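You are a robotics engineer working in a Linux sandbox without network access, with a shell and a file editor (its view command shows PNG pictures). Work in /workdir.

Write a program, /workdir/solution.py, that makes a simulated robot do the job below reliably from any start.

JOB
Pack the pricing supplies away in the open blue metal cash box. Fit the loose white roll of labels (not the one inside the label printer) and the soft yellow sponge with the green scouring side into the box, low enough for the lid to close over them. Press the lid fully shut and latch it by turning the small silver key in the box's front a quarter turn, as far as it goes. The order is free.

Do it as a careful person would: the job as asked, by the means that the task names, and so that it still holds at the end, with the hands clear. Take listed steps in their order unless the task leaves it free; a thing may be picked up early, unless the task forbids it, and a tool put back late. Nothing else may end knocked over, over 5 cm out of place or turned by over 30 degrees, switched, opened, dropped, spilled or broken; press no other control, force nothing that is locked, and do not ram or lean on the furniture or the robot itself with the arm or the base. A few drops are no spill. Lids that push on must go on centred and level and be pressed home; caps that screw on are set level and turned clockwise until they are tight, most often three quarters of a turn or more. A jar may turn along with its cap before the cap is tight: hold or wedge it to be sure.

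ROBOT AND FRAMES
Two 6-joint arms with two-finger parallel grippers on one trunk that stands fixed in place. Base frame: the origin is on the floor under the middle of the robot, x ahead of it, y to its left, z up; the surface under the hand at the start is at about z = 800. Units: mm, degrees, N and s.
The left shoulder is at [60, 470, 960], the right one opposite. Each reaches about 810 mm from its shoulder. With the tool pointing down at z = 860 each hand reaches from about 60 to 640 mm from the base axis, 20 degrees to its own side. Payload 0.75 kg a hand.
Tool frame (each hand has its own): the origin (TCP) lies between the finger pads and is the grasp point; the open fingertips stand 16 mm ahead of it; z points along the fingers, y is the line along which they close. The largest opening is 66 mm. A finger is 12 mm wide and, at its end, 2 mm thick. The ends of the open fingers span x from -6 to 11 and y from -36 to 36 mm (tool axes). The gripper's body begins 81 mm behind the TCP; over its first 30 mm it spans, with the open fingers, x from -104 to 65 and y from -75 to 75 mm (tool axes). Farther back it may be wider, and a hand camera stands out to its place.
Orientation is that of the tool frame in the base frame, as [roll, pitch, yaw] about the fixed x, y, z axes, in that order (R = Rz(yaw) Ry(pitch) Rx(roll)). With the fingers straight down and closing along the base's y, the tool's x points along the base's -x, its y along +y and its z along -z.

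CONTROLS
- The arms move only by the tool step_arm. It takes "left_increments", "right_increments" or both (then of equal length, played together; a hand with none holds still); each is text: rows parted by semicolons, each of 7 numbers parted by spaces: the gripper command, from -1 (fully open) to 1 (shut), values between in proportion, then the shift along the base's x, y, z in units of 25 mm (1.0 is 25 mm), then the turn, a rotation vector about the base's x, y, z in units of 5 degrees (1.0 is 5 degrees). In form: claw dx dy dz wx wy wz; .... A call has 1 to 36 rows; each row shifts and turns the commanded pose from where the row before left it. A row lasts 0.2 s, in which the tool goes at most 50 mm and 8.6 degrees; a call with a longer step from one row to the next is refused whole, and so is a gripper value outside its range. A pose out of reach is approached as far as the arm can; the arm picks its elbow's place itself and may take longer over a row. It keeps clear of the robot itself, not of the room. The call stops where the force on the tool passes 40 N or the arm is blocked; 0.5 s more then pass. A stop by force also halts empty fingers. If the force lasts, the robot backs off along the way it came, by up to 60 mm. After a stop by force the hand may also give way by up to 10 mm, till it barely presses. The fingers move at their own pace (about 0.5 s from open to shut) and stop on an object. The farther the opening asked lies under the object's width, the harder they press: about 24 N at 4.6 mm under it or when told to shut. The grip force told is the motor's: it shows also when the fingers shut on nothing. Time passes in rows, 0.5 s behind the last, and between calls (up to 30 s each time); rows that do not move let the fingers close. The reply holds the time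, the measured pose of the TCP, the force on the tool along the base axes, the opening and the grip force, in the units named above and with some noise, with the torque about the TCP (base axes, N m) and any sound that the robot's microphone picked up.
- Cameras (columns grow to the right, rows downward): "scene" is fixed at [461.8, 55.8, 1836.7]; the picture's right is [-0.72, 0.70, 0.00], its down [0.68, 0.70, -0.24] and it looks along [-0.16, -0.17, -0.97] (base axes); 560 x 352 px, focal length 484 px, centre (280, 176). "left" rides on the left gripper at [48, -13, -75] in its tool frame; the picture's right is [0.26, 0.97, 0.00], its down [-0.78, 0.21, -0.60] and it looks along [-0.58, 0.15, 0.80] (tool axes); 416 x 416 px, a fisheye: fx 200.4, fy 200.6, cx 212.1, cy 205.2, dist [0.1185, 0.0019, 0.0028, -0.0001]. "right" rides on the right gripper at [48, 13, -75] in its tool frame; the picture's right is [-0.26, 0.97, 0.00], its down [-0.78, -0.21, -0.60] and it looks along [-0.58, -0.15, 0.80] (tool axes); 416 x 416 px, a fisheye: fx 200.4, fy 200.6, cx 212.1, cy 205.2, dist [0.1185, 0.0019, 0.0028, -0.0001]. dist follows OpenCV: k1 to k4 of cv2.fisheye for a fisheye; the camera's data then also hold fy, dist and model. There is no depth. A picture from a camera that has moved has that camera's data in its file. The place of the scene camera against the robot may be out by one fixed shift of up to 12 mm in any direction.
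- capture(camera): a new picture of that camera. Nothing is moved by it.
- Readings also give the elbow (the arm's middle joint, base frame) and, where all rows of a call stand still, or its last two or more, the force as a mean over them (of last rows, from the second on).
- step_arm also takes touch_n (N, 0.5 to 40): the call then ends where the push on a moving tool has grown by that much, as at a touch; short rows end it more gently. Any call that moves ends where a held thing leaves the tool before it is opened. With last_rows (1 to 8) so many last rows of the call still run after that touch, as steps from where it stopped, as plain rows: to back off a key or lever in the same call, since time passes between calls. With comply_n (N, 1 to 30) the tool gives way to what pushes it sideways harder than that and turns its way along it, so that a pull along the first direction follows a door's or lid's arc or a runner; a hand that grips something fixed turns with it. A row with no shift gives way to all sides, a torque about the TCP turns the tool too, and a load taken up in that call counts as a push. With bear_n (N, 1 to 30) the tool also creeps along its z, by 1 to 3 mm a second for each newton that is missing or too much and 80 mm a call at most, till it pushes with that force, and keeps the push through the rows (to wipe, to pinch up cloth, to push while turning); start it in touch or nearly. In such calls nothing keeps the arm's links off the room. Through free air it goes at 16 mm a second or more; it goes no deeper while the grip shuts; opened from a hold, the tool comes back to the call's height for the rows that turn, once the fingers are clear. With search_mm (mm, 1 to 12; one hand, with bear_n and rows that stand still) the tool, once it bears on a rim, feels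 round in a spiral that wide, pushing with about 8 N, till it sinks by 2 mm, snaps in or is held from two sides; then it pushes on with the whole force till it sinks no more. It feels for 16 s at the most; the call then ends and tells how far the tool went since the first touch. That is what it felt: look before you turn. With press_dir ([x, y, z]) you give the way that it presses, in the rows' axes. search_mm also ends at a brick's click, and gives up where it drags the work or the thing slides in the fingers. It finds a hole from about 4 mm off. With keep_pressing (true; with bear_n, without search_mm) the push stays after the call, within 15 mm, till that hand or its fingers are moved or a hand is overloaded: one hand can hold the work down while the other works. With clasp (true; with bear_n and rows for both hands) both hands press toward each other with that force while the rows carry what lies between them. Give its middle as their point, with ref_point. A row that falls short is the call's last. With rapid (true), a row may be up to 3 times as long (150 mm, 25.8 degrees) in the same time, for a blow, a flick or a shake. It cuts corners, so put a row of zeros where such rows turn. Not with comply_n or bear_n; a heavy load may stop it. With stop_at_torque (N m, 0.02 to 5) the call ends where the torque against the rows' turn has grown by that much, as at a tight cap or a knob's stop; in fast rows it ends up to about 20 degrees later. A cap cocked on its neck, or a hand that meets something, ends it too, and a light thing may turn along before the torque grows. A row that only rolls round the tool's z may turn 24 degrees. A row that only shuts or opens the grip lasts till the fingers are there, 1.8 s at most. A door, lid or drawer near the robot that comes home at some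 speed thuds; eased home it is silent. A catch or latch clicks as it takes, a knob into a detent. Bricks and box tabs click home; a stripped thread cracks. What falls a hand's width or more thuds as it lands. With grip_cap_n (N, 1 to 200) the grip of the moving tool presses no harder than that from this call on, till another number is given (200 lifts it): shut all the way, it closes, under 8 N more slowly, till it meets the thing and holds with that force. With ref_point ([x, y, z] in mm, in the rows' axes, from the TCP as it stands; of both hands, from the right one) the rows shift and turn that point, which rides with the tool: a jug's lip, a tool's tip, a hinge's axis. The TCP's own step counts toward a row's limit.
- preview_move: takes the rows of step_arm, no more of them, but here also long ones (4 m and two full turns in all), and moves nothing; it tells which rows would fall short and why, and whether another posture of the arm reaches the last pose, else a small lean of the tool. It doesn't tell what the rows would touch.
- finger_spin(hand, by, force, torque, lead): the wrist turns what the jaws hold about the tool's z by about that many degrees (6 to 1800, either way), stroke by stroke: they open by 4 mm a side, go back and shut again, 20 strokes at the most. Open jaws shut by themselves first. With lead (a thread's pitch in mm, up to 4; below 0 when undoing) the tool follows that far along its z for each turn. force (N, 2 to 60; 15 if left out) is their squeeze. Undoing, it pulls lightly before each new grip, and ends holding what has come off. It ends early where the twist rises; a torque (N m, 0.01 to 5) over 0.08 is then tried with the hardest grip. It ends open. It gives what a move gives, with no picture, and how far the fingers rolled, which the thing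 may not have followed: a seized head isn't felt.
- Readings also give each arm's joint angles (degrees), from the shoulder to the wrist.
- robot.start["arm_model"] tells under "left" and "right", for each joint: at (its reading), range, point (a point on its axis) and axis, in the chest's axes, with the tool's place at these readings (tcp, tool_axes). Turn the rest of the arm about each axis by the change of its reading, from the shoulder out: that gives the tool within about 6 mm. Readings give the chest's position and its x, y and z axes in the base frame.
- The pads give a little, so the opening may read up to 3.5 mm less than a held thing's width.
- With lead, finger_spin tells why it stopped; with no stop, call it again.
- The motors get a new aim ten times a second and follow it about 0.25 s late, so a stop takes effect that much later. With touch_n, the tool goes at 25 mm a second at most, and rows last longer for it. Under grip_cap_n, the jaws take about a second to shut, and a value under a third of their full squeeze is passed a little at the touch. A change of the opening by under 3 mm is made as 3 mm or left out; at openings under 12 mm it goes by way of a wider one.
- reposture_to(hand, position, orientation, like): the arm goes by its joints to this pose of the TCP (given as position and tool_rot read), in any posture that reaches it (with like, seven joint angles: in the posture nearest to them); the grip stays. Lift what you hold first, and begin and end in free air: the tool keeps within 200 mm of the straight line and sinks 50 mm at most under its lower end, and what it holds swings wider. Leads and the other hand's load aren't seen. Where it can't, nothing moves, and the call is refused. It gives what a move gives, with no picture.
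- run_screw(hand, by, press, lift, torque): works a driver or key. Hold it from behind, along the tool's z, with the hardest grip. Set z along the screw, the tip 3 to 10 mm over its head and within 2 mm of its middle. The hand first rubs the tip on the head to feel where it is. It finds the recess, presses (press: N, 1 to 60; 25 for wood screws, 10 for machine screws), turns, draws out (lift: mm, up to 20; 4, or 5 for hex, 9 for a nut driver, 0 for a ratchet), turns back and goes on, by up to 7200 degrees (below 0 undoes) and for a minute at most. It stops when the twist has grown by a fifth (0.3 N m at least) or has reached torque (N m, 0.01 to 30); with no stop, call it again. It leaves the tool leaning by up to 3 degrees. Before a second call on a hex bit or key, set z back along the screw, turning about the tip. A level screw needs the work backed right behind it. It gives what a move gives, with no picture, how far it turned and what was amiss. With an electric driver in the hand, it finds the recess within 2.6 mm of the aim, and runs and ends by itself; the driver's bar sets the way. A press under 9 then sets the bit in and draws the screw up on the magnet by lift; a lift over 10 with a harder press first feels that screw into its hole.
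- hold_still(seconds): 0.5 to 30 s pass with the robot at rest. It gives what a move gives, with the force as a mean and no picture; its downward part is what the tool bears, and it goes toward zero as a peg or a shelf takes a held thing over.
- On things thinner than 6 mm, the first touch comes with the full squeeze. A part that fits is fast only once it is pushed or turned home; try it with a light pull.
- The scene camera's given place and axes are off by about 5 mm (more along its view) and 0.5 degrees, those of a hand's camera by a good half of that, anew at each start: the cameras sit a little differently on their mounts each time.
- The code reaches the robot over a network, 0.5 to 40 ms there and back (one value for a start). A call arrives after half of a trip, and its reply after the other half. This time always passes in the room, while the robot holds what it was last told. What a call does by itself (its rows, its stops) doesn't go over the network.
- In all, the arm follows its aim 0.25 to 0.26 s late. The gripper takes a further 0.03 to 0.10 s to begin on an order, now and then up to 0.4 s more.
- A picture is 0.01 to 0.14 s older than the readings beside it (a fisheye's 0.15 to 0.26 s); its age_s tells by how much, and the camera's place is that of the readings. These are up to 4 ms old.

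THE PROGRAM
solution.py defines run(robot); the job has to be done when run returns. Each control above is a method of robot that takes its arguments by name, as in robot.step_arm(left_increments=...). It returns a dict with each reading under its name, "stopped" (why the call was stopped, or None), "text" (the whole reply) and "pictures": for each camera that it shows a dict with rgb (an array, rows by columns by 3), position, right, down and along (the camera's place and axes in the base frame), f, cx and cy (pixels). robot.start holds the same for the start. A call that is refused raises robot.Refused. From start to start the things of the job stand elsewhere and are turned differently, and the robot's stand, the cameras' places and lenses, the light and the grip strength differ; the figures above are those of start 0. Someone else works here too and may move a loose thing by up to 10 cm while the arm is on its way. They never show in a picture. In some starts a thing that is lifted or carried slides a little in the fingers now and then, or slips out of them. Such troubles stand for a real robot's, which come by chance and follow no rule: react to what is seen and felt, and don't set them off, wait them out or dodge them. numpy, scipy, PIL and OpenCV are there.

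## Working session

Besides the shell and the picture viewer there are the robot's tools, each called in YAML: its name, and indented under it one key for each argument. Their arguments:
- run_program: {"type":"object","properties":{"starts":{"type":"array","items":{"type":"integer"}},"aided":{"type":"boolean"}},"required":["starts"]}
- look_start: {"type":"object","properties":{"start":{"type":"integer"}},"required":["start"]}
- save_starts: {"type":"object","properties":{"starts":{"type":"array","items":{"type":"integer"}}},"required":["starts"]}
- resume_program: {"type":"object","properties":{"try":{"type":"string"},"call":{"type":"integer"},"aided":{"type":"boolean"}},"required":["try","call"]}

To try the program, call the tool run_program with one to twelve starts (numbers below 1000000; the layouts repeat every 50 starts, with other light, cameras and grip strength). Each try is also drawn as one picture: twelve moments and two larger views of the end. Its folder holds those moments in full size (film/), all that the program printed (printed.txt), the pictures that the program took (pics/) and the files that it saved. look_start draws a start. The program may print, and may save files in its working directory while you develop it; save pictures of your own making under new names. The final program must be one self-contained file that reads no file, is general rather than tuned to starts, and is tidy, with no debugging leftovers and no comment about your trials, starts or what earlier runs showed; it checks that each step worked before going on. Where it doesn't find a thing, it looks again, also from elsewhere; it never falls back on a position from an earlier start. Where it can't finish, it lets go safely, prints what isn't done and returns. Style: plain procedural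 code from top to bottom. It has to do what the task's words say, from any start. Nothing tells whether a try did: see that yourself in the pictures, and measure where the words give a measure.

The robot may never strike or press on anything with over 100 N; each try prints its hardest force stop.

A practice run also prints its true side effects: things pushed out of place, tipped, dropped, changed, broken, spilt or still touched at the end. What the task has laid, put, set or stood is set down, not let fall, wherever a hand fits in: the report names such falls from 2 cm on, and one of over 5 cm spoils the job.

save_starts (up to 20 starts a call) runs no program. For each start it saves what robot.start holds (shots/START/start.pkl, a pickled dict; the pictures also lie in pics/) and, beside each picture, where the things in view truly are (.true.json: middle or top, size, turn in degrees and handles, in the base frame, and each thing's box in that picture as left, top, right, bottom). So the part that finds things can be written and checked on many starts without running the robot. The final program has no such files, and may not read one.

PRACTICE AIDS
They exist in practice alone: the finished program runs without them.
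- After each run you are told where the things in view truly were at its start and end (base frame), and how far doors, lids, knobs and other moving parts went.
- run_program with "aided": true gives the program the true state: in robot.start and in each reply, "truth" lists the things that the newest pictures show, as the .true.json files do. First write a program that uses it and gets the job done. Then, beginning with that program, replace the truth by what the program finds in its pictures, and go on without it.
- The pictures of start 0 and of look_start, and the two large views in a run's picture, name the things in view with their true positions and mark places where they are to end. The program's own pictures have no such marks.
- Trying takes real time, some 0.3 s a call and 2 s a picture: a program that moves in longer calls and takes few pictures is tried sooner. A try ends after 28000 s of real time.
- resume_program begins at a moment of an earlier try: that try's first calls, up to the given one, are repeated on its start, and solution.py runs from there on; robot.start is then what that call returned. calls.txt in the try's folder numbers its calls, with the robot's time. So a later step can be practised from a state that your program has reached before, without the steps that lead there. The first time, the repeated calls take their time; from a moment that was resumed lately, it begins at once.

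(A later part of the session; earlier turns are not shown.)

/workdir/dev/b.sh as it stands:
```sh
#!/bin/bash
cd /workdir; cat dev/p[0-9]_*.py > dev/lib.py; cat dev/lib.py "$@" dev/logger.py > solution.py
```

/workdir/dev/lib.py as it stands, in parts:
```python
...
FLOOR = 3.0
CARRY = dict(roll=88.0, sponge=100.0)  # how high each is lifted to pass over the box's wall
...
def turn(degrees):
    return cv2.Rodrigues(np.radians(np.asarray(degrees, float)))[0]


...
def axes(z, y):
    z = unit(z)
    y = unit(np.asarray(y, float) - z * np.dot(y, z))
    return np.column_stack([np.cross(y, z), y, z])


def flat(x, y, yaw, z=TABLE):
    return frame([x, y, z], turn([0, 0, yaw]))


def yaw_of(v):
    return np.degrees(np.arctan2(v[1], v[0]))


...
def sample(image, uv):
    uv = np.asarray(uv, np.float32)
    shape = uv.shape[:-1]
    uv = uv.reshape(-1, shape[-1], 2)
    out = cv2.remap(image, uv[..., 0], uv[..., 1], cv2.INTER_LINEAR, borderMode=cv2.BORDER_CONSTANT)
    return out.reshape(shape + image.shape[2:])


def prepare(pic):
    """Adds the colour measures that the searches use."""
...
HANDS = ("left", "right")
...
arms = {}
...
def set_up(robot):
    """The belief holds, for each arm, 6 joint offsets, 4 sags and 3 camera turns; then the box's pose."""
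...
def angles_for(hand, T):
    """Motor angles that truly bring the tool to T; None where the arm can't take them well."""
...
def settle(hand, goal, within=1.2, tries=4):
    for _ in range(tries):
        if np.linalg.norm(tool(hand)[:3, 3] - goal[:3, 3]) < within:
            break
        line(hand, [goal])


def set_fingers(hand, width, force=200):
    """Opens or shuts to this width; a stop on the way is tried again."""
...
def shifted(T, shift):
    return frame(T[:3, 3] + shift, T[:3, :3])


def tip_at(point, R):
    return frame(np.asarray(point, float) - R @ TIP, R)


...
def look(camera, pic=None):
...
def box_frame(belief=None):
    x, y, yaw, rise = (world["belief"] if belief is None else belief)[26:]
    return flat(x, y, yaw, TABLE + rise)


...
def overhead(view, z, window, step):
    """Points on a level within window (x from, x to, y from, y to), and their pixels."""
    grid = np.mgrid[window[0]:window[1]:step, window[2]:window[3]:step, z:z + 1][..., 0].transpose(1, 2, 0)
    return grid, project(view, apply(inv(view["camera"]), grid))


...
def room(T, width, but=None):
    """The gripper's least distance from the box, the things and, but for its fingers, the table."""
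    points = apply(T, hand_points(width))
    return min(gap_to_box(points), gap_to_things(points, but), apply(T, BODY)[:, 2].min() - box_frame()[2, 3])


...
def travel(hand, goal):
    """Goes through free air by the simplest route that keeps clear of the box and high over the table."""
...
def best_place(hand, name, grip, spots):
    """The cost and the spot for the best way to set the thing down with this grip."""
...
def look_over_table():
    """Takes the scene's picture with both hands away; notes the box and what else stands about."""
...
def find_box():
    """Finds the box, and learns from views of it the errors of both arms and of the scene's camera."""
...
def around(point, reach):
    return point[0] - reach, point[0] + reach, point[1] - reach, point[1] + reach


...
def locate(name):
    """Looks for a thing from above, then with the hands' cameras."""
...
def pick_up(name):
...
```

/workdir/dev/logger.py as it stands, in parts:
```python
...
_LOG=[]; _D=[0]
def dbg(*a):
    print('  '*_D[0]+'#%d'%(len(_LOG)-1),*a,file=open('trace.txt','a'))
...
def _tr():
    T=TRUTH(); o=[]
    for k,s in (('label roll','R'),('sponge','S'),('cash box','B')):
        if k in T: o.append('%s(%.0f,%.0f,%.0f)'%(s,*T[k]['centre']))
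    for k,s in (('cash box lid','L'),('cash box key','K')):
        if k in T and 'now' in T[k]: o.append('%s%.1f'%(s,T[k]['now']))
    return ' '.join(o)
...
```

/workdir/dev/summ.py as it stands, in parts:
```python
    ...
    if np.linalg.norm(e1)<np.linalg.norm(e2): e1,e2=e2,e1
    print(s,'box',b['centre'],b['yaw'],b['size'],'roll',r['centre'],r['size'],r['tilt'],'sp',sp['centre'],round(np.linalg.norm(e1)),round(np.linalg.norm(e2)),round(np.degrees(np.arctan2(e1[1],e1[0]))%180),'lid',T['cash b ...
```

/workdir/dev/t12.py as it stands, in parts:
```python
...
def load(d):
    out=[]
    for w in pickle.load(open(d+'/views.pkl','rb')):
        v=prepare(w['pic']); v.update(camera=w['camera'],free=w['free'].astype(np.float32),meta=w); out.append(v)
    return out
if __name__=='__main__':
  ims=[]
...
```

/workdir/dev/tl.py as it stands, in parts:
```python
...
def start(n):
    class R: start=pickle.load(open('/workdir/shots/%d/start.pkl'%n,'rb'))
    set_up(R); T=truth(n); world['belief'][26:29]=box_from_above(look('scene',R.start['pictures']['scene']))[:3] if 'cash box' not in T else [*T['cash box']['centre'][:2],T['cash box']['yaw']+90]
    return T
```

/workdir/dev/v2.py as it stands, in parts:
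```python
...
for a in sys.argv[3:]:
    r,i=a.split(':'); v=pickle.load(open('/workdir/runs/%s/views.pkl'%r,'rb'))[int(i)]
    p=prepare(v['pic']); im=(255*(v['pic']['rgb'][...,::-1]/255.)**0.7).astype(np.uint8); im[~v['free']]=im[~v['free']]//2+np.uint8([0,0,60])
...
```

run_program:
  starts: [0,2,4,7,16,22,26,28]
  aided: true

```text
start 0: the program ran to its end; ended at 242 s after 124 calls; force stops 0; side effects: none; picture: runs/035_start0/film.png
truly, at the start (base frame, mm): label roll middle [416.0, -276.0, 831.0], turned -35.0 degrees; cash box top [478.0, -50.0, 803.0], turned -90.0 degrees; sponge middle [322.0, 188.0, 816.0]; cash box lid middle [601.0, -50.0, 933.0], turned to 105.0 degrees (shut 0.0, open 105.0); cash box key middle [381.0, -46.0, 826.0], turned to -0.0 degrees (shut 0.0, open 90.0); cash box middle [471.0, -50.0, 828.0], turned -90.0 degrees; rubber stamp middle [530.0, -330.0, 839.0], turned -90.0 degrees; stock card middle [540.0, 170.0, 800.0], turned -90.0 degrees; ink pad middle [620.0, -240.0, 808.0], turned -90.0 degrees
truly, at the end (base frame, mm): label roll middle [452.0, -118.0, 835.0], turned 14.0 degrees; cash box lid middle [466.0, -48.0, 876.0], turned to -0.0 degrees (shut 0.0, open 105.0); cash box key middle [380.0, -46.0, 832.0], turned to 90.0 degrees (shut 0.0, open 90.0); spray bottle middle [525.0, 530.0, 935.0], turned -70.0 degrees; rubber stamp middle [530.0, -330.0, 839.0], turned -90.0 degrees
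truly, parts that move: cash box lid turns from 0 (shut) to 105 (open) degrees: 105 at the start, -0 to 105 on the way, -0 at the end; cash box key turns from 0 (shut) to 90 (open) degrees: -0 at the start, -0 to 90 on the way, 90 at the end; spray bottle trigger turns from 0 (shut) to 20 (open) degrees: -0 at the start, -0 to -0 on the way, -0 at the end; print key slides from 0 (shut) to 3 (open) mm: -0 at the start, -0 to -0 on the way, -0 at the end; label station lid turns from 0 (shut) to 105 (open) degrees: -0 at the start, -0 to -0 on the way, -0 at the end; clear key slides from 0 (shut) to 3 (open) mm: -0 at the start, -0 to -0 on the way, -0 at the end; power slider slides from 0 (shut) to 16 (open) mm: 0 at the start, 0 to 0 on the way, 0 at the end
The roll and the sponge are in the box, the lid is shut and the key is turned.

start 2: the program ran to its end; ended at 301 s after 152 calls; force stops 0; side effects: none; picture: runs/035_start2/film.png
truly, at the start (base frame, mm): label roll middle [285.0, -427.0, 831.0], turned -98.0 degrees; cash box top [498.0, -91.0, 803.0], turned -86.0 degrees; sponge middle [311.0, 179.0, 816.0]; cash box lid middle [621.0, -82.0, 933.0], turned to 105.0 degrees (shut 0.0, open 105.0); cash box key middle [401.0, -93.0, 826.0], turned to -0.0 degrees (shut 0.0, open 90.0); rubber stamp middle [530.0, -380.0, 839.0], turned -90.0 degrees; cash box middle [490.0, -91.0, 828.0], turned -86.0 degrees; stock card middle [540.0, 120.0, 800.0], turned -90.0 degrees; ink pad middle [620.0, -290.0, 808.0], turned -90.0 degrees
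truly, at the end (base frame, mm): label roll middle [496.0, -154.0, 835.0], turned -154.0 degrees; cash box lid middle [491.0, -93.0, 876.0], turned to -0.0 degrees (shut 0.0, open 105.0); cash box key middle [405.0, -98.0, 832.0], turned to 90.0 degrees (shut 0.0, open 90.0); spray bottle middle [525.0, 480.0, 935.0], turned -70.0 degrees; rubber stamp middle [530.0, -380.0, 839.0], turned -90.0 degrees
truly, parts that move: cash box lid turns from 0 (shut) to 105 (open) degrees: 105 at the start, -0 to 105 on the way, -0 at the end; cash box key turns from 0 (shut) to 90 (open) degrees: -0 at the start, -0 to 90 on the way, 90 at the end; spray bottle trigger turns from 0 (shut) to 20 (open) degrees: -0 at the start, -0 to -0 on the way, -0 at the end; print key slides from 0 (shut) to 3 (open) mm: -0 at the start, -0 to -0 on the way, -0 at the end; clear key slides from 0 (shut) to 3 (open) mm: -0 at the start, -0 to -0 on the way, -0 at the end; label station lid turns from 0 (shut) to 105 (open) degrees: -0 at the start, -0 to -0 on the way, -0 at the end
The roll and the sponge are in the box, the lid is shut and the key is turned.

start 4: the program ran to its end; ended at 289 s after 152 calls; force stops 0; side effects: none; picture: runs/035_start4/film.png
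truly, at the start (base frame, mm): label roll middle [315.0, -258.0, 831.0], turned -150.0 degrees; cash box top [478.0, -100.0, 803.0], turned -90.0 degrees; sponge middle [472.0, 244.0, 816.0]; cash box lid middle [601.0, -100.0, 933.0], turned to 105.0 degrees (shut 0.0, open 105.0); cash box key middle [381.0, -96.0, 826.0], turned to -0.0 degrees (shut 0.0, open 90.0); cash box middle [470.0, -100.0, 828.0], turned -90.0 degrees; stock card middle [540.0, 120.0, 800.0], turned -90.0 degrees; rubber stamp middle [530.0, -380.0, 839.0], turned -90.0 degrees
truly, at the end (base frame, mm): label roll middle [468.0, -174.0, 835.0], turned 115.0 degrees; cash box lid middle [467.0, -100.0, 876.0], turned to -0.0 degrees (shut 0.0, open 105.0); cash box key middle [381.0, -97.0, 832.0], turned to 90.0 degrees (shut 0.0, open 90.0); spray bottle trigger middle [513.0, 514.0, 1025.0], turned to -0.0 degrees (shut 0.0, open 20.0); spray bottle middle [525.0, 480.0, 935.0], turned -70.0 degrees; rubber stamp middle [530.0, -380.0, 839.0], turned -90.0 degrees
truly, parts that move: cash box lid turns from 0 (shut) to 105 (open) degrees: 105 at the start, -0 to 105 on the way, -0 at the end; cash box key turns from 0 (shut) to 90 (open) degrees: -0 at the start, -0 to 90 on the way, 90 at the end; spray bottle trigger turns from 0 (shut) to 20 (open) degrees: -0 at the start, -0 to -0 on the way, -0 at the end; label station lid turns from 0 (shut) to 105 (open) degrees: -0 at the start, -0 to -0 on the way, -0 at the end
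The roll and the sponge are in the box, the lid is shut and the key is turned.

start 7: the program ran to its end; ended at 229 s after 123 calls; force stops 0; side effects: none; picture: runs/035_start7/film.png
truly, at the start (base frame, mm): label roll middle [394.0, -129.0, 831.0], turned -174.0 degrees; cash box top [528.0, 50.0, 803.0], turned -90.0 degrees; sponge middle [506.0, 380.0, 816.0]; cash box lid middle [651.0, 50.0, 933.0], turned to 105.0 degrees (shut 0.0, open 105.0); cash box key middle [431.0, 54.0, 826.0], turned to -0.0 degrees (shut 0.0, open 90.0); cash box middle [521.0, 50.0, 828.0], turned -90.0 degrees
truly, at the end (base frame, mm): label roll middle [544.0, -27.0, 835.0], turned -177.0 degrees; cash box lid middle [517.0, 47.0, 876.0], turned to -0.0 degrees (shut 0.0, open 105.0); cash box key middle [431.0, 51.0, 832.0], turned to 90.0 degrees (shut 0.0, open 90.0); measuring jug middle [580.0, -610.0, 872.0], turned 10.0 degrees; spray bottle middle [575.0, 630.0, 935.0], turned -70.0 degrees
truly, parts that move: cash box lid turns from 0 (shut) to 105 (open) degrees: 105 at the start, -0 to 105 on the way, -0 at the end; cash box key turns from 0 (shut) to 90 (open) degrees: -0 at the start, -0 to 90 on the way, 90 at the end; spray bottle trigger turns from 0 (shut) to 20 (open) degrees: -0 at the start, -0 to -0 on the way, -0 at the end; label station lid turns from 0 (shut) to 105 (open) degrees: -0 at the start, -0 to -0 on the way, -0 at the end
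The roll and the sponge are in the box, the lid is shut and the key is turned.

start 16: the program ran to its end; ended at 276 s after 148 calls; force stops 0; side effects: none; picture: runs/035_start16/film.png
truly, at the start (base frame, mm): label roll middle [348.0, -234.0, 831.0], turned -113.0 degrees; cash box top [526.0, 104.0, 803.0], turned -90.0 degrees; sponge middle [278.0, 273.0, 816.0]; cash box lid middle [649.0, 105.0, 933.0], turned to 105.0 degrees (shut 0.0, open 105.0); cash box key middle [429.0, 108.0, 826.0], turned to -0.0 degrees (shut 0.0, open 90.0); rubber stamp middle [530.0, -180.0, 839.0], turned -90.0 degrees; cash box middle [519.0, 104.0, 828.0], turned -90.0 degrees; stock card middle [540.0, 320.0, 800.0], turned -90.0 degrees
truly, at the end (base frame, mm): label roll middle [538.0, 22.0, 835.0], turned 117.0 degrees; cash box lid middle [517.0, 103.0, 876.0], turned to -0.0 degrees (shut 0.0, open 105.0); cash box key middle [431.0, 104.0, 832.0], turned to 90.0 degrees (shut 0.0, open 90.0); measuring jug middle [530.0, -560.0, 872.0], turned 10.0 degrees; stock card middle [540.0, 320.0, 800.0], turned -90.0 degrees; spray bottle trigger middle [512.0, 714.0, 1025.0], turned to -0.0 degrees (shut 0.0, open 20.0); power slider middle [601.0, -479.0, 856.0], slid to 0.0 (shut 0.0, open 16.0); print key middle [612.0, -416.0, 852.0], slid to -0.0 (shut 0.0, open 3.0); clear key middle [612.0, -448.0, 852.0], slid to -0.0 (shut 0.0, open 3.0); spray bottle middle [525.0, 680.0, 935.0], turned -70.0 degrees; rubber stamp middle [530.0, -180.0, 839.0], turned -90.0 degrees
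truly, parts that move: cash box lid turns from 0 (shut) to 105 (open) degrees: 105 at the start, -0 to 105 on the way, -0 at the end; cash box key turns from 0 (shut) to 90 (open) degrees: -0 at the start, -0 to 90 on the way, 90 at the end; print key slides from 0 (shut) to 3 (open) mm: -0 at the start, -0 to -0 on the way, -0 at the end; clear key slides from 0 (shut) to 3 (open) mm: -0 at the start, -0 to -0 on the way, -0 at the end; power slider slides from 0 (shut) to 16 (open) mm: 0 at the start, 0 to 0 on the way, 0 at the end; spray bottle trigger turns from 0 (shut) to 20 (open) degrees: -0 at the start, -0 to -0 on the way, -0 at the end; label station lid turns from 0 (shut) to 105 (open) degrees: -0 at the start, -0 to -0 on the way, -0 at the end
The roll and the sponge are in the box, the lid is shut and the key is turned.

start 22: the program ran to its end; ended at 268 s after 141 calls; force stops 0; side effects: none; picture: runs/035_start22/film.png
truly, at the start (base frame, mm): label roll middle [424.0, -252.0, 831.0], turned 44.0 degrees; cash box top [565.0, 126.0, 803.0], turned -93.0 degrees; sponge middle [379.0, 261.0, 816.0]; cash box lid middle [688.0, 119.0, 933.0], turned to 105.0 degrees (shut 0.0, open 105.0); cash box key middle [468.0, 135.0, 826.0], turned to -0.0 degrees (shut 0.0, open 90.0); measuring jug middle [530.0, -560.0, 872.0], turned 10.0 degrees; power slider middle [601.0, -479.0, 856.0], slid to 0.0 (shut 0.0, open 16.0); clear key middle [612.0, -448.0, 852.0], slid to -0.0 (shut 0.0, open 3.0); print key middle [612.0, -416.0, 852.0], slid to -0.0 (shut 0.0, open 3.0)
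truly, at the end (base frame, mm): cash box lid middle [557.0, 123.0, 876.0], turned to -0.0 degrees (shut 0.0, open 105.0); cash box key middle [471.0, 130.0, 832.0], turned to 90.0 degrees (shut 0.0, open 90.0); measuring jug middle [530.0, -560.0, 872.0], turned 10.0 degrees; stock card middle [540.0, 320.0, 800.0], turned -90.0 degrees; spray bottle trigger middle [512.0, 714.0, 1025.0], turned to -0.0 degrees (shut 0.0, open 20.0); power slider middle [601.0, -479.0, 856.0], slid to 0.0 (shut 0.0, open 16.0); print key middle [612.0, -416.0, 852.0], slid to -0.0 (shut 0.0, open 3.0); clear key middle [612.0, -448.0, 852.0], slid to -0.0 (shut 0.0, open 3.0); rubber stamp middle [530.0, -180.0, 839.0], turned -90.0 degrees; spray bottle middle [525.0, 680.0, 935.0], turned -70.0 degrees
truly, parts that move: cash box lid turns from 0 (shut) to 105 (open) degrees: 105 at the start, -0 to 105 on the way, -0 at the end; cash box key turns from 0 (shut) to 90 (open) degrees: -0 at the start, -0 to 90 on the way, 90 at the end; power slider slides from 0 (shut) to 16 (open) mm: 0 at the start, 0 to 0 on the way, 0 at the end; clear key slides from 0 (shut) to 3 (open) mm: -0 at the start, -0 to -0 on the way, -0 at the end; print key slides from 0 (shut) to 3 (open) mm: -0 at the start, -0 to -0 on the way, -0 at the end; spray bottle trigger turns from 0 (shut) to 20 (open) degrees: -0 at the start, -0 to -0 on the way, -0 at the end; label station lid turns from 0 (shut) to 105 (open) degrees: -0 at the start, -0 to -0 on the way, -0 at the end
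The roll and the sponge are in the box, the lid is shut and the key is turned.

start 26: the program ran to its end; ended at 222 s after 112 calls; force stops 0; side effects: none; picture: runs/035_start26/film.png
truly, at the start (base frame, mm): label roll middle [376.0, -270.0, 831.0], turned 75.0 degrees; cash box top [530.0, 71.0, 803.0], turned -92.0 degrees; sponge middle [496.0, 387.0, 816.0]; cash box lid middle [653.0, 67.0, 933.0], turned to 105.0 degrees (shut 0.0, open 105.0); cash box key middle [433.0, 78.0, 826.0], turned to -0.0 degrees (shut 0.0, open 90.0); cash box middle [523.0, 71.0, 828.0], turned -92.0 degrees; stock card middle [540.0, 270.0, 800.0], turned -90.0 degrees; rubber stamp middle [530.0, -230.0, 839.0], turned -90.0 degrees
truly, at the end (base frame, mm): label roll middle [518.0, 25.0, 835.0], turned 3.0 degrees; cash box lid middle [520.0, 71.0, 876.0], turned to -0.0 degrees (shut 0.0, open 105.0); cash box key middle [434.0, 75.0, 832.0], turned to 90.0 degrees (shut 0.0, open 90.0); spray bottle middle [525.0, 630.0, 935.0], turned -70.0 degrees; measuring jug middle [530.0, -610.0, 872.0], turned 10.0 degrees; rubber stamp middle [530.0, -230.0, 839.0], turned -90.0 degrees; stock card middle [540.0, 270.0, 800.0], turned -90.0 degrees; print key middle [612.0, -466.0, 852.0], slid to -0.0 (shut 0.0, open 3.0); power slider middle [601.0, -529.0, 856.0], slid to 0.0 (shut 0.0, open 16.0); clear key middle [612.0, -498.0, 852.0], slid to -0.0 (shut 0.0, open 3.0)
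truly, parts that move: cash box lid turns from 0 (shut) to 105 (open) degrees: 105 at the start, -0 to 105 on the way, -0 at the end; cash box key turns from 0 (shut) to 90 (open) degrees: -0 at the start, -0 to 90 on the way, 90 at the end; spray bottle trigger turns from 0 (shut) to 20 (open) degrees: -0 at the start, -0 to -0 on the way, -0 at the end; power slider slides from 0 (shut) to 16 (open) mm: 0 at the start, 0 to 0 on the way, 0 at the end; clear key slides from 0 (shut) to 3 (open) mm: -0 at the start, -0 to -0 on the way, -0 at the end; print key slides from 0 (shut) to 3 (open) mm: -0 at the start, -0 to -0 on the way, -0 at the end
The roll and the sponge are in the box, the lid is shut and the key is turned.

start 28: the program ran to its end; ended at 229 s after 120 calls; force stops 0; side effects: none; picture: runs/035_start28/film.png
truly, at the start (base frame, mm): label roll middle [416.0, -153.0, 831.0], turned 135.0 degrees; cash box top [528.0, 50.0, 803.0], turned -90.0 degrees; sponge middle [355.0, 267.0, 816.0]; cash box lid middle [651.0, 50.0, 933.0], turned to 105.0 degrees (shut 0.0, open 105.0); cash box key middle [431.0, 54.0, 826.0], turned to -0.0 degrees (shut 0.0, open 90.0); cash box middle [521.0, 50.0, 828.0], turned -90.0 degrees; stock card middle [590.0, 270.0, 800.0], turned -90.0 degrees
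truly, at the end (base frame, mm): label roll middle [518.0, -8.0, 835.0], turned 85.0 degrees; cash box lid middle [517.0, 50.0, 876.0], turned to -0.0 degrees (shut 0.0, open 105.0); cash box key middle [431.0, 52.0, 832.0], turned to 90.0 degrees (shut 0.0, open 90.0); spray bottle middle [575.0, 630.0, 935.0], turned -70.0 degrees; measuring jug middle [580.0, -610.0, 872.0], turned 10.0 degrees
truly, parts that move: cash box lid turns from 0 (shut) to 105 (open) degrees: 105 at the start, -0 to 105 on the way, -0 at the end; cash box key turns from 0 (shut) to 90 (open) degrees: -0 at the start, -0 to 90 on the way, 90 at the end; spray bottle trigger turns from 0 (shut) to 20 (open) degrees: -0 at the start, -0 to -0 on the way, -0 at the end; label station lid turns from 0 (shut) to 105 (open) degrees: -0 at the start, -0 to -0 on the way, -0 at the end
The roll and the sponge are in the box, the lid is shut and the key is turned.
```

```bash
cd /workdir/dev; python s.py 034 035; cat jump.py; python jump.py 034 035; grep -n -i -E "fall|drop|slip|slid" ../runs/035_start*/printed.txt | head; ls ../runs/035_start0
```

```text
034_start23 s:l~ w22.2/6.0 s:r w14.1/6.7 r:r #93nobox #110thud K0/-0.0 (l,(36,0,1)) K90/90.0  t=292 cpu 14 R(534,18,835) S(536,-88,820) B(521,-54,828) L-0.0 K90.0
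035_start0 s:l w14.2/6.5 r:r #86thud K-1/-0.0 (l,(36,0,1)) K92/90.0  t=242 cpu 12 R(452,-118,835) S(482,-38,820) B(469,-48,828) L-0.0 K90.0
035_start2 s:l~ w19.1/5.5 s:r w22.5/5.3 #68nobox r:r #92nobox #110thud K-1/-0.0 (l,(36,-10,1)) #144 STOP  row 28 left : held thing left tool; K91/90.0  t=301 cpu 16 R(496,-154,835) S(521,-35,820) B(495,-93,828) L-0.0 K90.0
035_start4 s:l~ w17.9/5.6 #45nobox s:r w18.5/6.1 #72nobox #82nosponge/scene r:r #97nobox #116thud K0/-0.0 (l,(36,-10,1)) K90/90.0  t=289 cpu 16 R(468,-174,835) S(469,-60,820) B(471,-100,828) L-0.0 K90.0
035_start7 s:l w18.3/5.7 r:l #69nobox #86thud K0/-0.0 (l,(36,0,1)) K90/90.0  t=228 cpu 12 R(544,-27,835) S(541,96,820) B(521,47,828) L-0.0 K90.0
035_start16 s:l w17.7/6.3 r:r~ #70nobox r:l #97nobox #113thud K-1/-0.0 (l,(36,0,1)) K90/90.0  t=276 cpu 16 R(538,22,835) S(534,137,820) B(521,103,828) L-0.0 K90.0
035_start22 s:l w22.4/5.6 r:r~ #68nobox r:l #92nobox #108thud K0/-0.0 (l,(36,0,1)) K90/90.0  t=268 cpu 17 R(585,54,835) S(584,168,820) B(561,122,828) L-0.0 K90.0
035_start26 s:l w16.6/4.7 r:r #80thud K0/-0.0 (l,(36,0,1)) K90/90.0  t=222 cpu 12 R(518,25,835) S(543,109,820) B(523,70,828) L-0.0 K90.0
035_start28 s:l w14.4/6.0 r:r #68nobox #86thud K-1/-0.0 (l,(36,0,1)) K90/90.0  t=229 cpu 14 R(518,-8,835) S(538,85,820) B(520,50,828) L-0.0 K90.0
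import sys,glob,pickle,numpy as np
for pat in sys.argv[1:]:
  for d in sorted(glob.glob('/workdir/runs/%s*'%pat)):
    try: L=pickle.load(open(d+'/log.pkl','rb'))
    except Exception: continue
    last={}; tips=None; prev=None
    for i,(n,k,r) in enumerate(L):
        if 'left_position' in r: prev=tips; tips=np.array([r['left_position'],r['right_position']])
        for t in r.get('truth',[]) or []:
            if 'centre' not in t or 'now' in t or 'price card' in t['name']: continue
            c=np.array(t['centre']); nm=t['name']
            if nm in last and np.linalg.norm(c-last[nm][0])>12:
                near=min(np.linalg.norm(tips-c,axis=1).min(),np.linalg.norm(prev-last[nm][0],axis=1).min())
                if near>75 or nm not in('label roll','sponge'): print(d[14:],i,nm,last[nm],c,'near %.0f'%near)
            last[nm]=(c,i)
035_start0 58 label roll (array([ 416., -276.,  831.]), 58) [ 704. -485.  844.] near 119
035_start0 59 label roll (array([ 704., -485.,  844.]), 58) [ 416. -276.  831.] near 82
035_start0 59 label roll (array([ 416., -276.,  831.]), 59) [ 704. -485.  844.] near 122
035_start0 60 label roll (array([ 704., -485.,  844.]), 59) [ 416. -276.  831.] near 80
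035_start0 60 label roll (array([ 416., -276.,  831.]), 60) [ 704. -485.  844.] near 82
035_start0 61 label roll (array([ 704., -485.,  844.]), 60) [ 416. -276.  831.] near 80
035_start22 24 label roll (array([ 424., -252.,  831.]), 24) [ 704. -335.  844.] near 335
035_start22 25 label roll (array([ 704., -335.,  844.]), 24) [ 424. -252.  831.] near 338
035_start22 51 label roll (array([ 424., -252.,  831.]), 51) [ 704. -335.  844.] near 298
035_start22 52 label roll (array([ 704., -335.,  844.]), 51) [ 424. -252.  831.] near 119
035_start22 52 label roll (array([ 424., -252.,  831.]), 52) [ 704. -335.  844.] near 106
035_start22 53 label roll (array([ 704., -335.,  844.]), 52) [ 424. -252.  831.] near 121
035_start22 53 label roll (array([ 424., -252.,  831.]), 53) [ 704. -335.  844.] near 119
035_start22 54 label roll (array([ 704., -335.,  844.]), 53) [ 424. -252.  831.] near 121
calls.txt
film
film.png
log.pkl
pics
printed.txt
solution.py
trace.txt
views.pkl
```

```bash
cd /workdir/dev; for s in 0 26; do sed -n '/> pack (roll)/,/> lower_lid/p' ../runs/035_start$s/trace.txt | grep -A20 'fingers' | cut -c1-200; done
```

```text
    #66 fingers right 0 20 -> 56.8 18.7
    #67 line right p [ 429.3 -276.5  927.9] err [ 0.8  2.1 -2.4] rot [-0.2  0.1  0.2] q [ 28.  15.  95.   2.  72. -12.] F [  1.2   1.9 -10.7] w 56.8 g 18.9
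  #67 < pick_up  = None | R(417,-274,918) S(483,-40,820) B(471,-50,828) L105.0 K-0.0
  #67 > put_down (right) t=117
    #69 < sight_box (right:24) = [483.9 -53.8 801.4 y-0] | R(453,-122,919) S(483,-40,820) B(471,-50,828) L105.0 K-0.0
    #70 line right p [ 465.2 -124.   923.1] err [-0.  -0.7 -2.3] rot [-0.3  0.2  0.1] q [ 41.  39.  57.   2.  86. -49.] F [14.5 11.9 -0.3] w 56.8 g 19.1
    #71 line right p [ 465.  -123.1  922.6] err [-0.2  0.2 -2.8] rot [-0.1  0.1  0.1] q [ 41.  39.  57.   2.  86. -49.] F [22.  18.4  0.1] w 56.8 g 18.7
    #72 line right p [ 464.7 -123.   870.1] err [-0.6  0.3  4.7] rot [ 0.3 -0.2  0.2] q [ 41.  41.  64.   2.  77. -49.] F [3.5 3.5 4.1] w 56.8 g 18.6
    #73 line right p [ 465.6 -122.2  844.8] err [0.4 1.1 4.4] rot [ 0.3 -0.3  0.1] q [ 41.  43.  66.   2.  73. -49.] F [4.5 3.7 9.9] w 56.8 g 18.7
    #76 < find_thing (roll, right:25) = [466.8 -123.3 802.3 y0] h62 | R(454,-120,835) S(483,-40,820) B(471,-50,828) L105.0 K-0.0
  #76 < put_down  = None | R(454,-120,835) S(483,-40,820) B(471,-50,828) L105.0 K-0.0
#76 < pack  = None | R(454,-120,835) S(483,-40,820) B(471,-50,828) L105.0 K-0.0
#76 > lower_lid () t=131
    #61 fingers right 0 20 -> 56.9 16.5
    #62 line right p [ 376.7 -272.2  922.1] err [ 0.6  1.5 -2.3] rot [ 0.2 -0.1 -0.2] q [19. 29. 86. 25. 99. 34.] F [ -2.2   0.1 -10.2] w 56.9 g 16.6
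  #62 < pick_up  = None | R(377,-269,917) S(542,109,820) B(523,71,828) L105.0 K-0.0
  #62 > put_down (right) t=110
    #64 < sight_box (right:24) = [524.8 66.5 801.6 y-2] | R(515,24,911) S(542,109,820) B(523,71,828) L105.0 K-0.0
    #65 line right p [520.5  17.  922.1] err [ 1.1 -0.2  0.9] rot [-0.1 -0.  -0. ] q [ 39.  52.  44.  37.  57. 116.] F [22.5 18.1 -0.6] w 56.9 g 16.6
    #66 line right p [520.7  16.  865. ] err [ 1.3 -1.2  3.7] rot [ 0.3 -0.3 -0.3] q [ 38.  55.  50.  41.  50. 109.] F [5.  2.6 4.2] w 56.9 g 16.6
    #67 line right p [518.7  18.7 841. ] err [-0.7  1.5  4.7] rot [ 0.7 -0.4  0.1] q [ 39.  57.  51.  44.  48. 105.] F [-3.9 -4.1  6.8] w 56.9 g 16.6
    #70 < find_thing (roll, right:25) = [517.6 21.6 802.9 y0] h62 | R(517,26,835) S(542,109,820) B(523,71,828) L105.0 K-0.0
  #70 < put_down  = None | R(517,26,835) S(542,109,820) B(523,71,828) L105.0 K-0.0
#70 < pack  = None | R(517,26,835) S(542,109,820) B(523,71,828) L105.0 K-0.0
#70 > lower_lid () t=126
```

```bash
cd /workdir/dev; cat > e16.py <<'E'
def tr_roll():
    for n,k,r in _LOG[::-1]:
        for t in r.get('truth',[]) or []:
            if t['name']=='label roll' and t['centre'][0]<690: return t
def run(robot):
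    set_up(robot)
    for hand in HANDS: look(hand, robot.start["pictures"][hand])
    find_box(); locate('roll'); name='roll'
    first=look_over_table()
    pick_up(name); hand=next(filter(holds,HANDS)); load=arms[hand]['load']
    k=int(robot.start['left_position'][0]*10)%4
    where=[(-92,-70),(-76,-70),(-96,-90),(-80,-90)][k]
    spot=best_place(hand,name,load['grip'],[(flat(*where,yaw,FLOOR+40),0) for yaw in range(-150,151,15)])[1]
    spot[2,3]=FLOOR
    travel(hand,shifted(box_frame()@spot@load['held'],CARRY[name]*Z)); settle(hand,shifted(box_frame()@spot@load['held'],CARRY[name]*Z))
    dbg('DROP',where,_tr()); arms[hand]['load']=None
    set_fingers(hand,66)
    for i in range(3):
        robot.hold_still(seconds=1.0); look('scene'); dbg(tr_roll())
    look_over_table(); t=tr_roll(); dbg(t)
    c=np.array(t['centre'])
    if c[2]<800: return
    for yaw in (0,45,90):
        for above,tilt in ((70,0),(30,20),(12,0)):
            out=yaw_of(c-arms[hand]['shoulder'])+yaw
            T=tip_at([c[0],c[1],861+above],axes(turn(Z*out)@turn(Y*-tilt)@-Z,turn(Z*out)@Y))
            if angles_for(hand,T) is not None and room(T,66,name)>8:
                try: travel(hand,T); look(hand)
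                except Trouble as e: dbg(e)
E
./b.sh dev/e16.py
```

```text
(no output)
```

run_program:
  starts: [1]
  aided: true

```text
start 1: the program ran to its end; ended at 98 s after 64 calls; force stops 0; side effects: none; picture: runs/036_start1/film.png
truly, at the start (base frame, mm): label roll middle [454.0, -204.0, 831.0], turned -111.0 degrees; cash box top [478.0, 0.0, 803.0], turned -90.0 degrees; sponge middle [396.0, 205.0, 816.0]; cash box lid middle [601.0, 0.0, 933.0], turned to 105.0 degrees (shut 0.0, open 105.0); cash box key middle [381.0, 4.0, 826.0], turned to -0.0 degrees (shut 0.0, open 90.0); cash box middle [471.0, 0.0, 828.0], turned -90.0 degrees; rubber stamp middle [530.0, -280.0, 839.0], turned -90.0 degrees; stock card middle [540.0, 220.0, 800.0], turned -90.0 degrees
truly, at the end (base frame, mm): label roll middle [436.0, -35.0, 833.0], turned -90.0 degrees; cash box top [478.0, 0.0, 803.0], turned -90.0 degrees; sponge middle [396.0, 205.0, 816.0]; cash box lid middle [601.0, 0.0, 933.0], turned to 105.0 degrees (shut 0.0, open 105.0); cash box key middle [381.0, 4.0, 826.0], turned to -0.0 degrees (shut 0.0, open 90.0); cash box middle [471.0, 0.0, 828.0], turned -90.0 degrees; ink pad middle [620.0, -190.0, 808.0], turned -90.0 degrees; rubber stamp middle [530.0, -280.0, 839.0], turned -90.0 degrees; stock card middle [540.0, 220.0, 800.0], turned -90.0 degrees; blank price card middle [784.0, 49.0, 800.0], turned -86.0 degrees; spray bottle middle [525.0, 580.0, 935.0], turned -70.0 degrees; price card middle [703.0, 250.0, 844.0], turned -90.0 degrees; price card middle [753.0, 250.0, 844.0], turned -90.0 degrees; card block middle [750.0, 250.0, 813.0], turned -90.0 degrees
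truly, parts that move: cash box lid turns from 0 (shut) to 105 (open) degrees: 105 at the start, 105 to 105 on the way, 105 at the end; cash box key turns from 0 (shut) to 90 (open) degrees: -0 at the start, -0 to -0 on the way, -0 at the end; spray bottle trigger turns from 0 (shut) to 20 (open) degrees: -0 at the start, -0 to -0 on the way, -0 at the end; label station lid turns from 0 (shut) to 105 (open) degrees: -0 at the start, -0 to -0 on the way, -0 at the end; print key slides from 0 (shut) to 3 (open) mm: -0 at the start, -0 to -0 on the way, -0 at the end; clear key slides from 0 (shut) to 3 (open) mm: -0 at the start, -0 to -0 on the way, -0 at the end; power slider slides from 0 (shut) to 16 (open) mm: 0 at the start, 0 to 0 on the way, 0 at the end
```

```bash
cd /workdir/dev; grep -A8 DROP ../runs/036_start1/trace.txt | cut -c1-420; python - <<'E'
import pickle
v=pickle.load(open('/workdir/runs/036_start1/views.pkl','rb')); print([(i,x['name']) for i,x in enumerate(v)][-14:])
E
```

```text
#43 DROP (-76, -70) R(396,-67,923) S(396,205,816) B(471,0,828) L105.0 K-0.0
#46 {'name': 'label roll', 'centre': [436.0, -35.0, 833.0], 'size': [58.0, 58.0, 62.0], 'yaw': -90.0, 'tilt': 90, 'foot_top_z': [796.0, 870.0]}
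#48 {'name': 'label roll', 'centre': [436.0, -35.0, 833.0], 'size': [58.0, 58.0, 62.0], 'yaw': -90.0, 'tilt': 90, 'foot_top_z': [796.0, 870.0]}
#50 {'name': 'label roll', 'centre': [436.0, -35.0, 833.0], 'size': [58.0, 58.0, 62.0], 'yaw': -90.0, 'tilt': 90, 'foot_top_z': [796.0, 870.0]}
#52 < box_from_above (scene:22) = [477.3  -1.6  -0.1 802.2] | R(436,-35,833) S(396,205,816) B(471,0,828) L105.0 K-0.0
#52 {'name': 'label roll', 'centre': [436.0, -35.0, 833.0], 'size': [58.0, 58.0, 62.0], 'yaw': -90.0, 'tilt': 90, 'foot_top_z': [796.0, 870.0]}
#64 END t=98 cpu 6 R(436,-35,833) S(396,205,816) B(471,0,828) L105.0 K-0.0
[(15, 'scene'), (16, 'right'), (17, 'right'), (18, 'right'), (19, 'scene'), (20, 'scene'), (21, 'scene'), (22, 'scene'), (23, 'right'), (24, 'right'), (25, 'right'), (26, 'right'), (27, 'right'), (28, 'right')]
```

run_program:
  starts: [0,2,11,13,19]
  aided: true

```text
start 0: the program ran to its end; ended at 103 s after 72 calls; force stops 0; side effects: none; picture: runs/037_start0/film.png
truly, at the start (base frame, mm): label roll middle [416.0, -276.0, 831.0], turned -35.0 degrees; cash box top [478.0, -50.0, 803.0], turned -90.0 degrees; sponge middle [322.0, 188.0, 816.0]; cash box lid middle [601.0, -50.0, 933.0], turned to 105.0 degrees (shut 0.0, open 105.0); cash box key middle [381.0, -46.0, 826.0], turned to -0.0 degrees (shut 0.0, open 90.0); cash box middle [471.0, -50.0, 828.0], turned -90.0 degrees; rubber stamp middle [530.0, -330.0, 839.0], turned -90.0 degrees; stock card middle [540.0, 170.0, 800.0], turned -90.0 degrees; ink pad middle [620.0, -240.0, 808.0], turned -90.0 degrees
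truly, at the end (base frame, mm): label roll middle [456.0, -121.0, 833.0], turned -90.0 degrees; cash box top [478.0, -50.0, 803.0], turned -90.0 degrees; sponge middle [322.0, 188.0, 816.0]; cash box lid middle [601.0, -50.0, 933.0], turned to 105.0 degrees (shut 0.0, open 105.0); cash box key middle [381.0, -46.0, 826.0], turned to -0.0 degrees (shut 0.0, open 90.0); cash box middle [470.0, -50.0, 828.0], turned -90.0 degrees; ink pad middle [620.0, -240.0, 808.0], turned -90.0 degrees; rubber stamp middle [530.0, -330.0, 839.0], turned -90.0 degrees; stock card middle [540.0, 170.0, 800.0], turned -90.0 degrees; spray bottle middle [525.0, 530.0, 935.0], turned -70.0 degrees; blank price card middle [784.0, -1.0, 800.0], turned -86.0 degrees; price card middle [703.0, 200.0, 844.0], turned -90.0 degrees; marker cap middle [856.0, -215.0, 809.0], turned -179.0 degrees; price card middle [753.0, 200.0, 844.0], turned -90.0 degrees; card block middle [750.0, 200.0, 813.0], turned -90.0 degrees
truly, parts that move: cash box lid turns from 0 (shut) to 105 (open) degrees: 105 at the start, 105 to 105 on the way, 105 at the end; cash box key turns from 0 (shut) to 90 (open) degrees: -0 at the start, -0 to -0 on the way, -0 at the end; spray bottle trigger turns from 0 (shut) to 20 (open) degrees: -0 at the start, -0 to -0 on the way, -0 at the end; print key slides from 0 (shut) to 3 (open) mm: -0 at the start, -0 to -0 on the way, -0 at the end; label station lid turns from 0 (shut) to 105 (open) degrees: -0 at the start, -0 to -0 on the way, -0 at the end; clear key slides from 0 (shut) to 3 (open) mm: -0 at the start, -0 to -0 on the way, -0 at the end; power slider slides from 0 (shut) to 16 (open) mm: 0 at the start, 0 to 0 on the way, 0 at the end

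start 2: the program ran to its end; ended at 106 s after 71 calls; force stops 0; side effects: none; picture: runs/037_start2/film.png
truly, at the start (base frame, mm): label roll middle [285.0, -427.0, 831.0], turned -98.0 degrees; cash box top [498.0, -91.0, 803.0], turned -86.0 degrees; sponge middle [311.0, 179.0, 816.0]; cash box lid middle [621.0, -82.0, 933.0], turned to 105.0 degrees (shut 0.0, open 105.0); cash box key middle [401.0, -93.0, 826.0], turned to -0.0 degrees (shut 0.0, open 90.0); rubber stamp middle [530.0, -380.0, 839.0], turned -90.0 degrees; cash box middle [490.0, -91.0, 828.0], turned -86.0 degrees; stock card middle [540.0, 120.0, 800.0], turned -90.0 degrees; ink pad middle [620.0, -290.0, 808.0], turned -90.0 degrees
truly, at the end (base frame, mm): label roll middle [358.0, -191.0, 829.0], turned -86.0 degrees; cash box top [498.0, -91.0, 803.0], turned -86.0 degrees; sponge middle [311.0, 179.0, 816.0]; cash box lid middle [621.0, -82.0, 933.0], turned to 105.0 degrees (shut 0.0, open 105.0); cash box key middle [401.0, -93.0, 826.0], turned to -0.0 degrees (shut 0.0, open 90.0); cash box middle [490.0, -91.0, 828.0], turned -86.0 degrees; rubber stamp middle [530.0, -380.0, 839.0], turned -90.0 degrees; ink pad middle [620.0, -290.0, 808.0], turned -90.0 degrees; spray bottle middle [525.0, 480.0, 935.0], turned -70.0 degrees; stock card middle [540.0, 120.0, 800.0], turned -90.0 degrees
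truly, parts that move: cash box lid turns from 0 (shut) to 105 (open) degrees: 105 at the start, 105 to 105 on the way, 105 at the end; cash box key turns from 0 (shut) to 90 (open) degrees: -0 at the start, -0 to -0 on the way, -0 at the end; spray bottle trigger turns from 0 (shut) to 20 (open) degrees: -0 at the start, -0 to -0 on the way, -0 at the end; label station lid turns from 0 (shut) to 105 (open) degrees: -0 at the start, -0 to -0 on the way, -0 at the end; print key slides from 0 (shut) to 3 (open) mm: -0 at the start, -0 to -0 on the way, -0 at the end; clear key slides from 0 (shut) to 3 (open) mm: -0 at the start, -0 to -0 on the way, -0 at the end

start 11: the program ran to its end; ended at 103 s after 68 calls; force stops 0; side effects: none; picture: runs/037_start11/film.png
truly, at the start (base frame, mm): label roll middle [452.0, -330.0, 831.0], turned 103.0 degrees; cash box top [478.0, 0.0, 803.0], turned -90.0 degrees; sponge middle [479.0, 376.0, 816.0]; cash box lid middle [601.0, 0.0, 933.0], turned to 105.0 degrees (shut 0.0, open 105.0); cash box key middle [381.0, 4.0, 826.0], turned to -0.0 degrees (shut 0.0, open 90.0); cash box middle [471.0, 0.0, 828.0], turned -90.0 degrees; rubber stamp middle [530.0, -280.0, 839.0], turned -90.0 degrees; stock card middle [540.0, 220.0, 800.0], turned -90.0 degrees
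truly, at the end (base frame, mm): label roll middle [342.0, -71.0, 829.0], turned 90.0 degrees; cash box top [478.0, 0.0, 803.0], turned -90.0 degrees; sponge middle [479.0, 376.0, 816.0]; cash box lid middle [601.0, 0.0, 933.0], turned to 105.0 degrees (shut 0.0, open 105.0); cash box key middle [381.0, 4.0, 826.0], turned to -0.0 degrees (shut 0.0, open 90.0); cash box middle [471.0, 0.0, 828.0], turned -90.0 degrees; rubber stamp middle [530.0, -280.0, 839.0], turned -90.0 degrees; ink pad middle [620.0, -190.0, 808.0], turned -90.0 degrees; spray bottle trigger middle [512.0, 614.0, 1025.0], turned to -0.0 degrees (shut 0.0, open 20.0); stock card middle [540.0, 220.0, 800.0], turned -90.0 degrees; spray bottle middle [525.0, 580.0, 935.0], turned -70.0 degrees
truly, parts that move: cash box lid turns from 0 (shut) to 105 (open) degrees: 105 at the start, 105 to 105 on the way, 105 at the end; cash box key turns from 0 (shut) to 90 (open) degrees: -0 at the start, -0 to -0 on the way, -0 at the end; spray bottle trigger turns from 0 (shut) to 20 (open) degrees: -0 at the start, -0 to -0 on the way, -0 at the end; print key slides from 0 (shut) to 3 (open) mm: -0 at the start, -0 to -0 on the way, -0 at the end; label station lid turns from 0 (shut) to 105 (open) degrees: -0 at the start, -0 to -0 on the way, -0 at the end; clear key slides from 0 (shut) to 3 (open) mm: -0 at the start, -0 to -0 on the way, -0 at the end; power slider slides from 0 (shut) to 16 (open) mm: 0 at the start, 0 to 0 on the way, 0 at the end

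start 13: the program ran to its end; ended at 106 s after 73 calls; force stops 0; side effects: none; picture: runs/037_start13/film.png
truly, at the start (base frame, mm): label roll middle [456.0, -337.0, 831.0], turned -128.0 degrees; cash box top [478.0, 0.0, 803.0], turned -90.0 degrees; sponge middle [263.0, 256.0, 816.0]; cash box lid middle [601.0, 0.0, 933.0], turned to 105.0 degrees (shut 0.0, open 105.0); cash box key middle [381.0, 4.0, 826.0], turned to -0.0 degrees (shut 0.0, open 90.0); cash box middle [471.0, 0.0, 828.0], turned -90.0 degrees; rubber stamp middle [530.0, -280.0, 839.0], turned -90.0 degrees; stock card middle [540.0, 220.0, 800.0], turned -90.0 degrees
truly, at the end (base frame, mm): label roll middle [331.0, -59.0, 829.0], turned -86.0 degrees; cash box top [478.0, 0.0, 803.0], turned -90.0 degrees; sponge middle [263.0, 256.0, 816.0]; cash box lid middle [601.0, 0.0, 933.0], turned to 105.0 degrees (shut 0.0, open 105.0); cash box key middle [381.0, 4.0, 826.0], turned to -0.0 degrees (shut 0.0, open 90.0); cash box middle [471.0, 0.0, 828.0], turned -90.0 degrees; rubber stamp middle [530.0, -280.0, 839.0], turned -90.0 degrees; ink pad middle [620.0, -190.0, 808.0], turned -90.0 degrees; stock card middle [540.0, 220.0, 800.0], turned -90.0 degrees; spray bottle middle [525.0, 580.0, 935.0], turned -70.0 degrees
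truly, parts that move: cash box lid turns from 0 (shut) to 105 (open) degrees: 105 at the start, 105 to 105 on the way, 105 at the end; cash box key turns from 0 (shut) to 90 (open) degrees: -0 at the start, -0 to -0 on the way, -0 at the end; spray bottle trigger turns from 0 (shut) to 20 (open) degrees: -0 at the start, -0 to -0 on the way, -0 at the end; print key slides from 0 (shut) to 3 (open) mm: -0 at the start, -0 to -0 on the way, -0 at the end; power slider slides from 0 (shut) to 16 (open) mm: 0 at the start, 0 to 0 on the way, 0 at the end; clear key slides from 0 (shut) to 3 (open) mm: -0 at the start, -0 to -0 on the way, -0 at the end; label station lid turns from 0 (shut) to 105 (open) degrees: -0 at the start, -0 to -0 on the way, -0 at the end

start 19: the program ran to its end; ended at 106 s after 69 calls; force stops 0; side effects: none; picture: runs/037_start19/film.png
truly, at the start (base frame, mm): label roll middle [457.0, -364.0, 831.0], turned -123.0 degrees; cash box top [478.0, 0.0, 803.0], turned -90.0 degrees; sponge middle [462.0, 369.0, 816.0]; cash box lid middle [601.0, 0.0, 933.0], turned to 105.0 degrees (shut 0.0, open 105.0); cash box key middle [381.0, 4.0, 826.0], turned to -0.0 degrees (shut 0.0, open 90.0); cash box middle [471.0, 0.0, 828.0], turned -90.0 degrees; rubber stamp middle [530.0, -280.0, 839.0], turned -90.0 degrees; stock card middle [540.0, 220.0, 800.0], turned -90.0 degrees
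truly, at the end (base frame, mm): label roll middle [447.0, -88.0, 833.0], turned 90.0 degrees; cash box top [478.0, 0.0, 803.0], turned -90.0 degrees; sponge middle [462.0, 369.0, 816.0]; cash box lid middle [601.0, 0.0, 933.0], turned to 105.0 degrees (shut 0.0, open 105.0); cash box key middle [381.0, 4.0, 826.0], turned to -0.0 degrees (shut 0.0, open 90.0); cash box middle [471.0, 0.0, 828.0], turned -90.0 degrees; ink pad middle [620.0, -190.0, 808.0], turned -90.0 degrees; rubber stamp middle [530.0, -280.0, 839.0], turned -90.0 degrees; stock card middle [540.0, 220.0, 800.0], turned -90.0 degrees; blank price card middle [784.0, 49.0, 800.0], turned -86.0 degrees; marker pen middle [856.0, -113.0, 809.0], turned -179.0 degrees; price card middle [703.0, 250.0, 844.0], turned -90.0 degrees; marker cap middle [856.0, -165.0, 809.0], turned -179.0 degrees; label station lid middle [710.0, -435.0, 885.0], turned to -0.0 degrees (shut 0.0, open 105.0)
truly, parts that move: cash box lid turns from 0 (shut) to 105 (open) degrees: 105 at the start, 105 to 105 on the way, 105 at the end; cash box key turns from 0 (shut) to 90 (open) degrees: -0 at the start, -0 to -0 on the way, -0 at the end; print key slides from 0 (shut) to 3 (open) mm: -0 at the start, -0 to -0 on the way, -0 at the end; spray bottle trigger turns from 0 (shut) to 20 (open) degrees: -0 at the start, -0 to -0 on the way, -0 at the end; clear key slides from 0 (shut) to 3 (open) mm: -0 at the start, -0 to -0 on the way, -0 at the end; label station lid turns from 0 (shut) to 105 (open) degrees: -0 at the start, -0 to -0 on the way, -0 at the end; power slider slides from 0 (shut) to 16 (open) mm: 0 at the start, 0 to 0 on the way, 0 at the end
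```

```bash
cd /workdir/dev; cat > ly.py <<'E'
import sys,pickle,re,ast; sys.path.insert(0,'/workdir/dev')
from lib import *
RUNS=['036_start1']+['037_start%d'%n for n in (0,2,11,13,19)]
def data(r):
    V=pickle.load(open('/workdir/runs/%s/views.pkl'%r,'rb')); t=[l for l in open('/workdir/runs/%s/trace.txt'%r) if "'label roll'" in l][-1]; t=ast.literal_eval(t[t.index('{'):])
    last=max(i for i,v in enumerate(V) if v['name']=='scene'); first=[v for v in V if v['name']=='scene'][2]
    return V[last:],t,first
def mk(v):
    p=prepare(v['pic']); p['camera']=v['camera']; p['free']=v['free'].astype(np.float32); p['hand']=None if v['name']=='scene' else v['name']; return p
if __name__=='__main__':
  rows=[]
  for r in RUNS:
    V,t,_=data(r); ims=[]
    for v in V[:7]:
        p=mk(v); c=np.array(t['centre'])+(v['box'][:3,3]-np.array([*v['truth']['cash box_top']['top'][:2],800]) if 'cash box_top' in v['truth'] else 0)
        g,uv=overhead(p,c[2],around(c,80),0.8); ims.append(sample(v['pic']['rgb'][...,::-1].copy(),uv)[:200,:200][::-1,::-1])
    while len(ims)<7: ims.append(ims[0]*0)
    rows.append(np.hstack(ims))
  cv2.imwrite('a.png',np.vstack(rows))
E
python ly.py
```

```text
(no output)
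```

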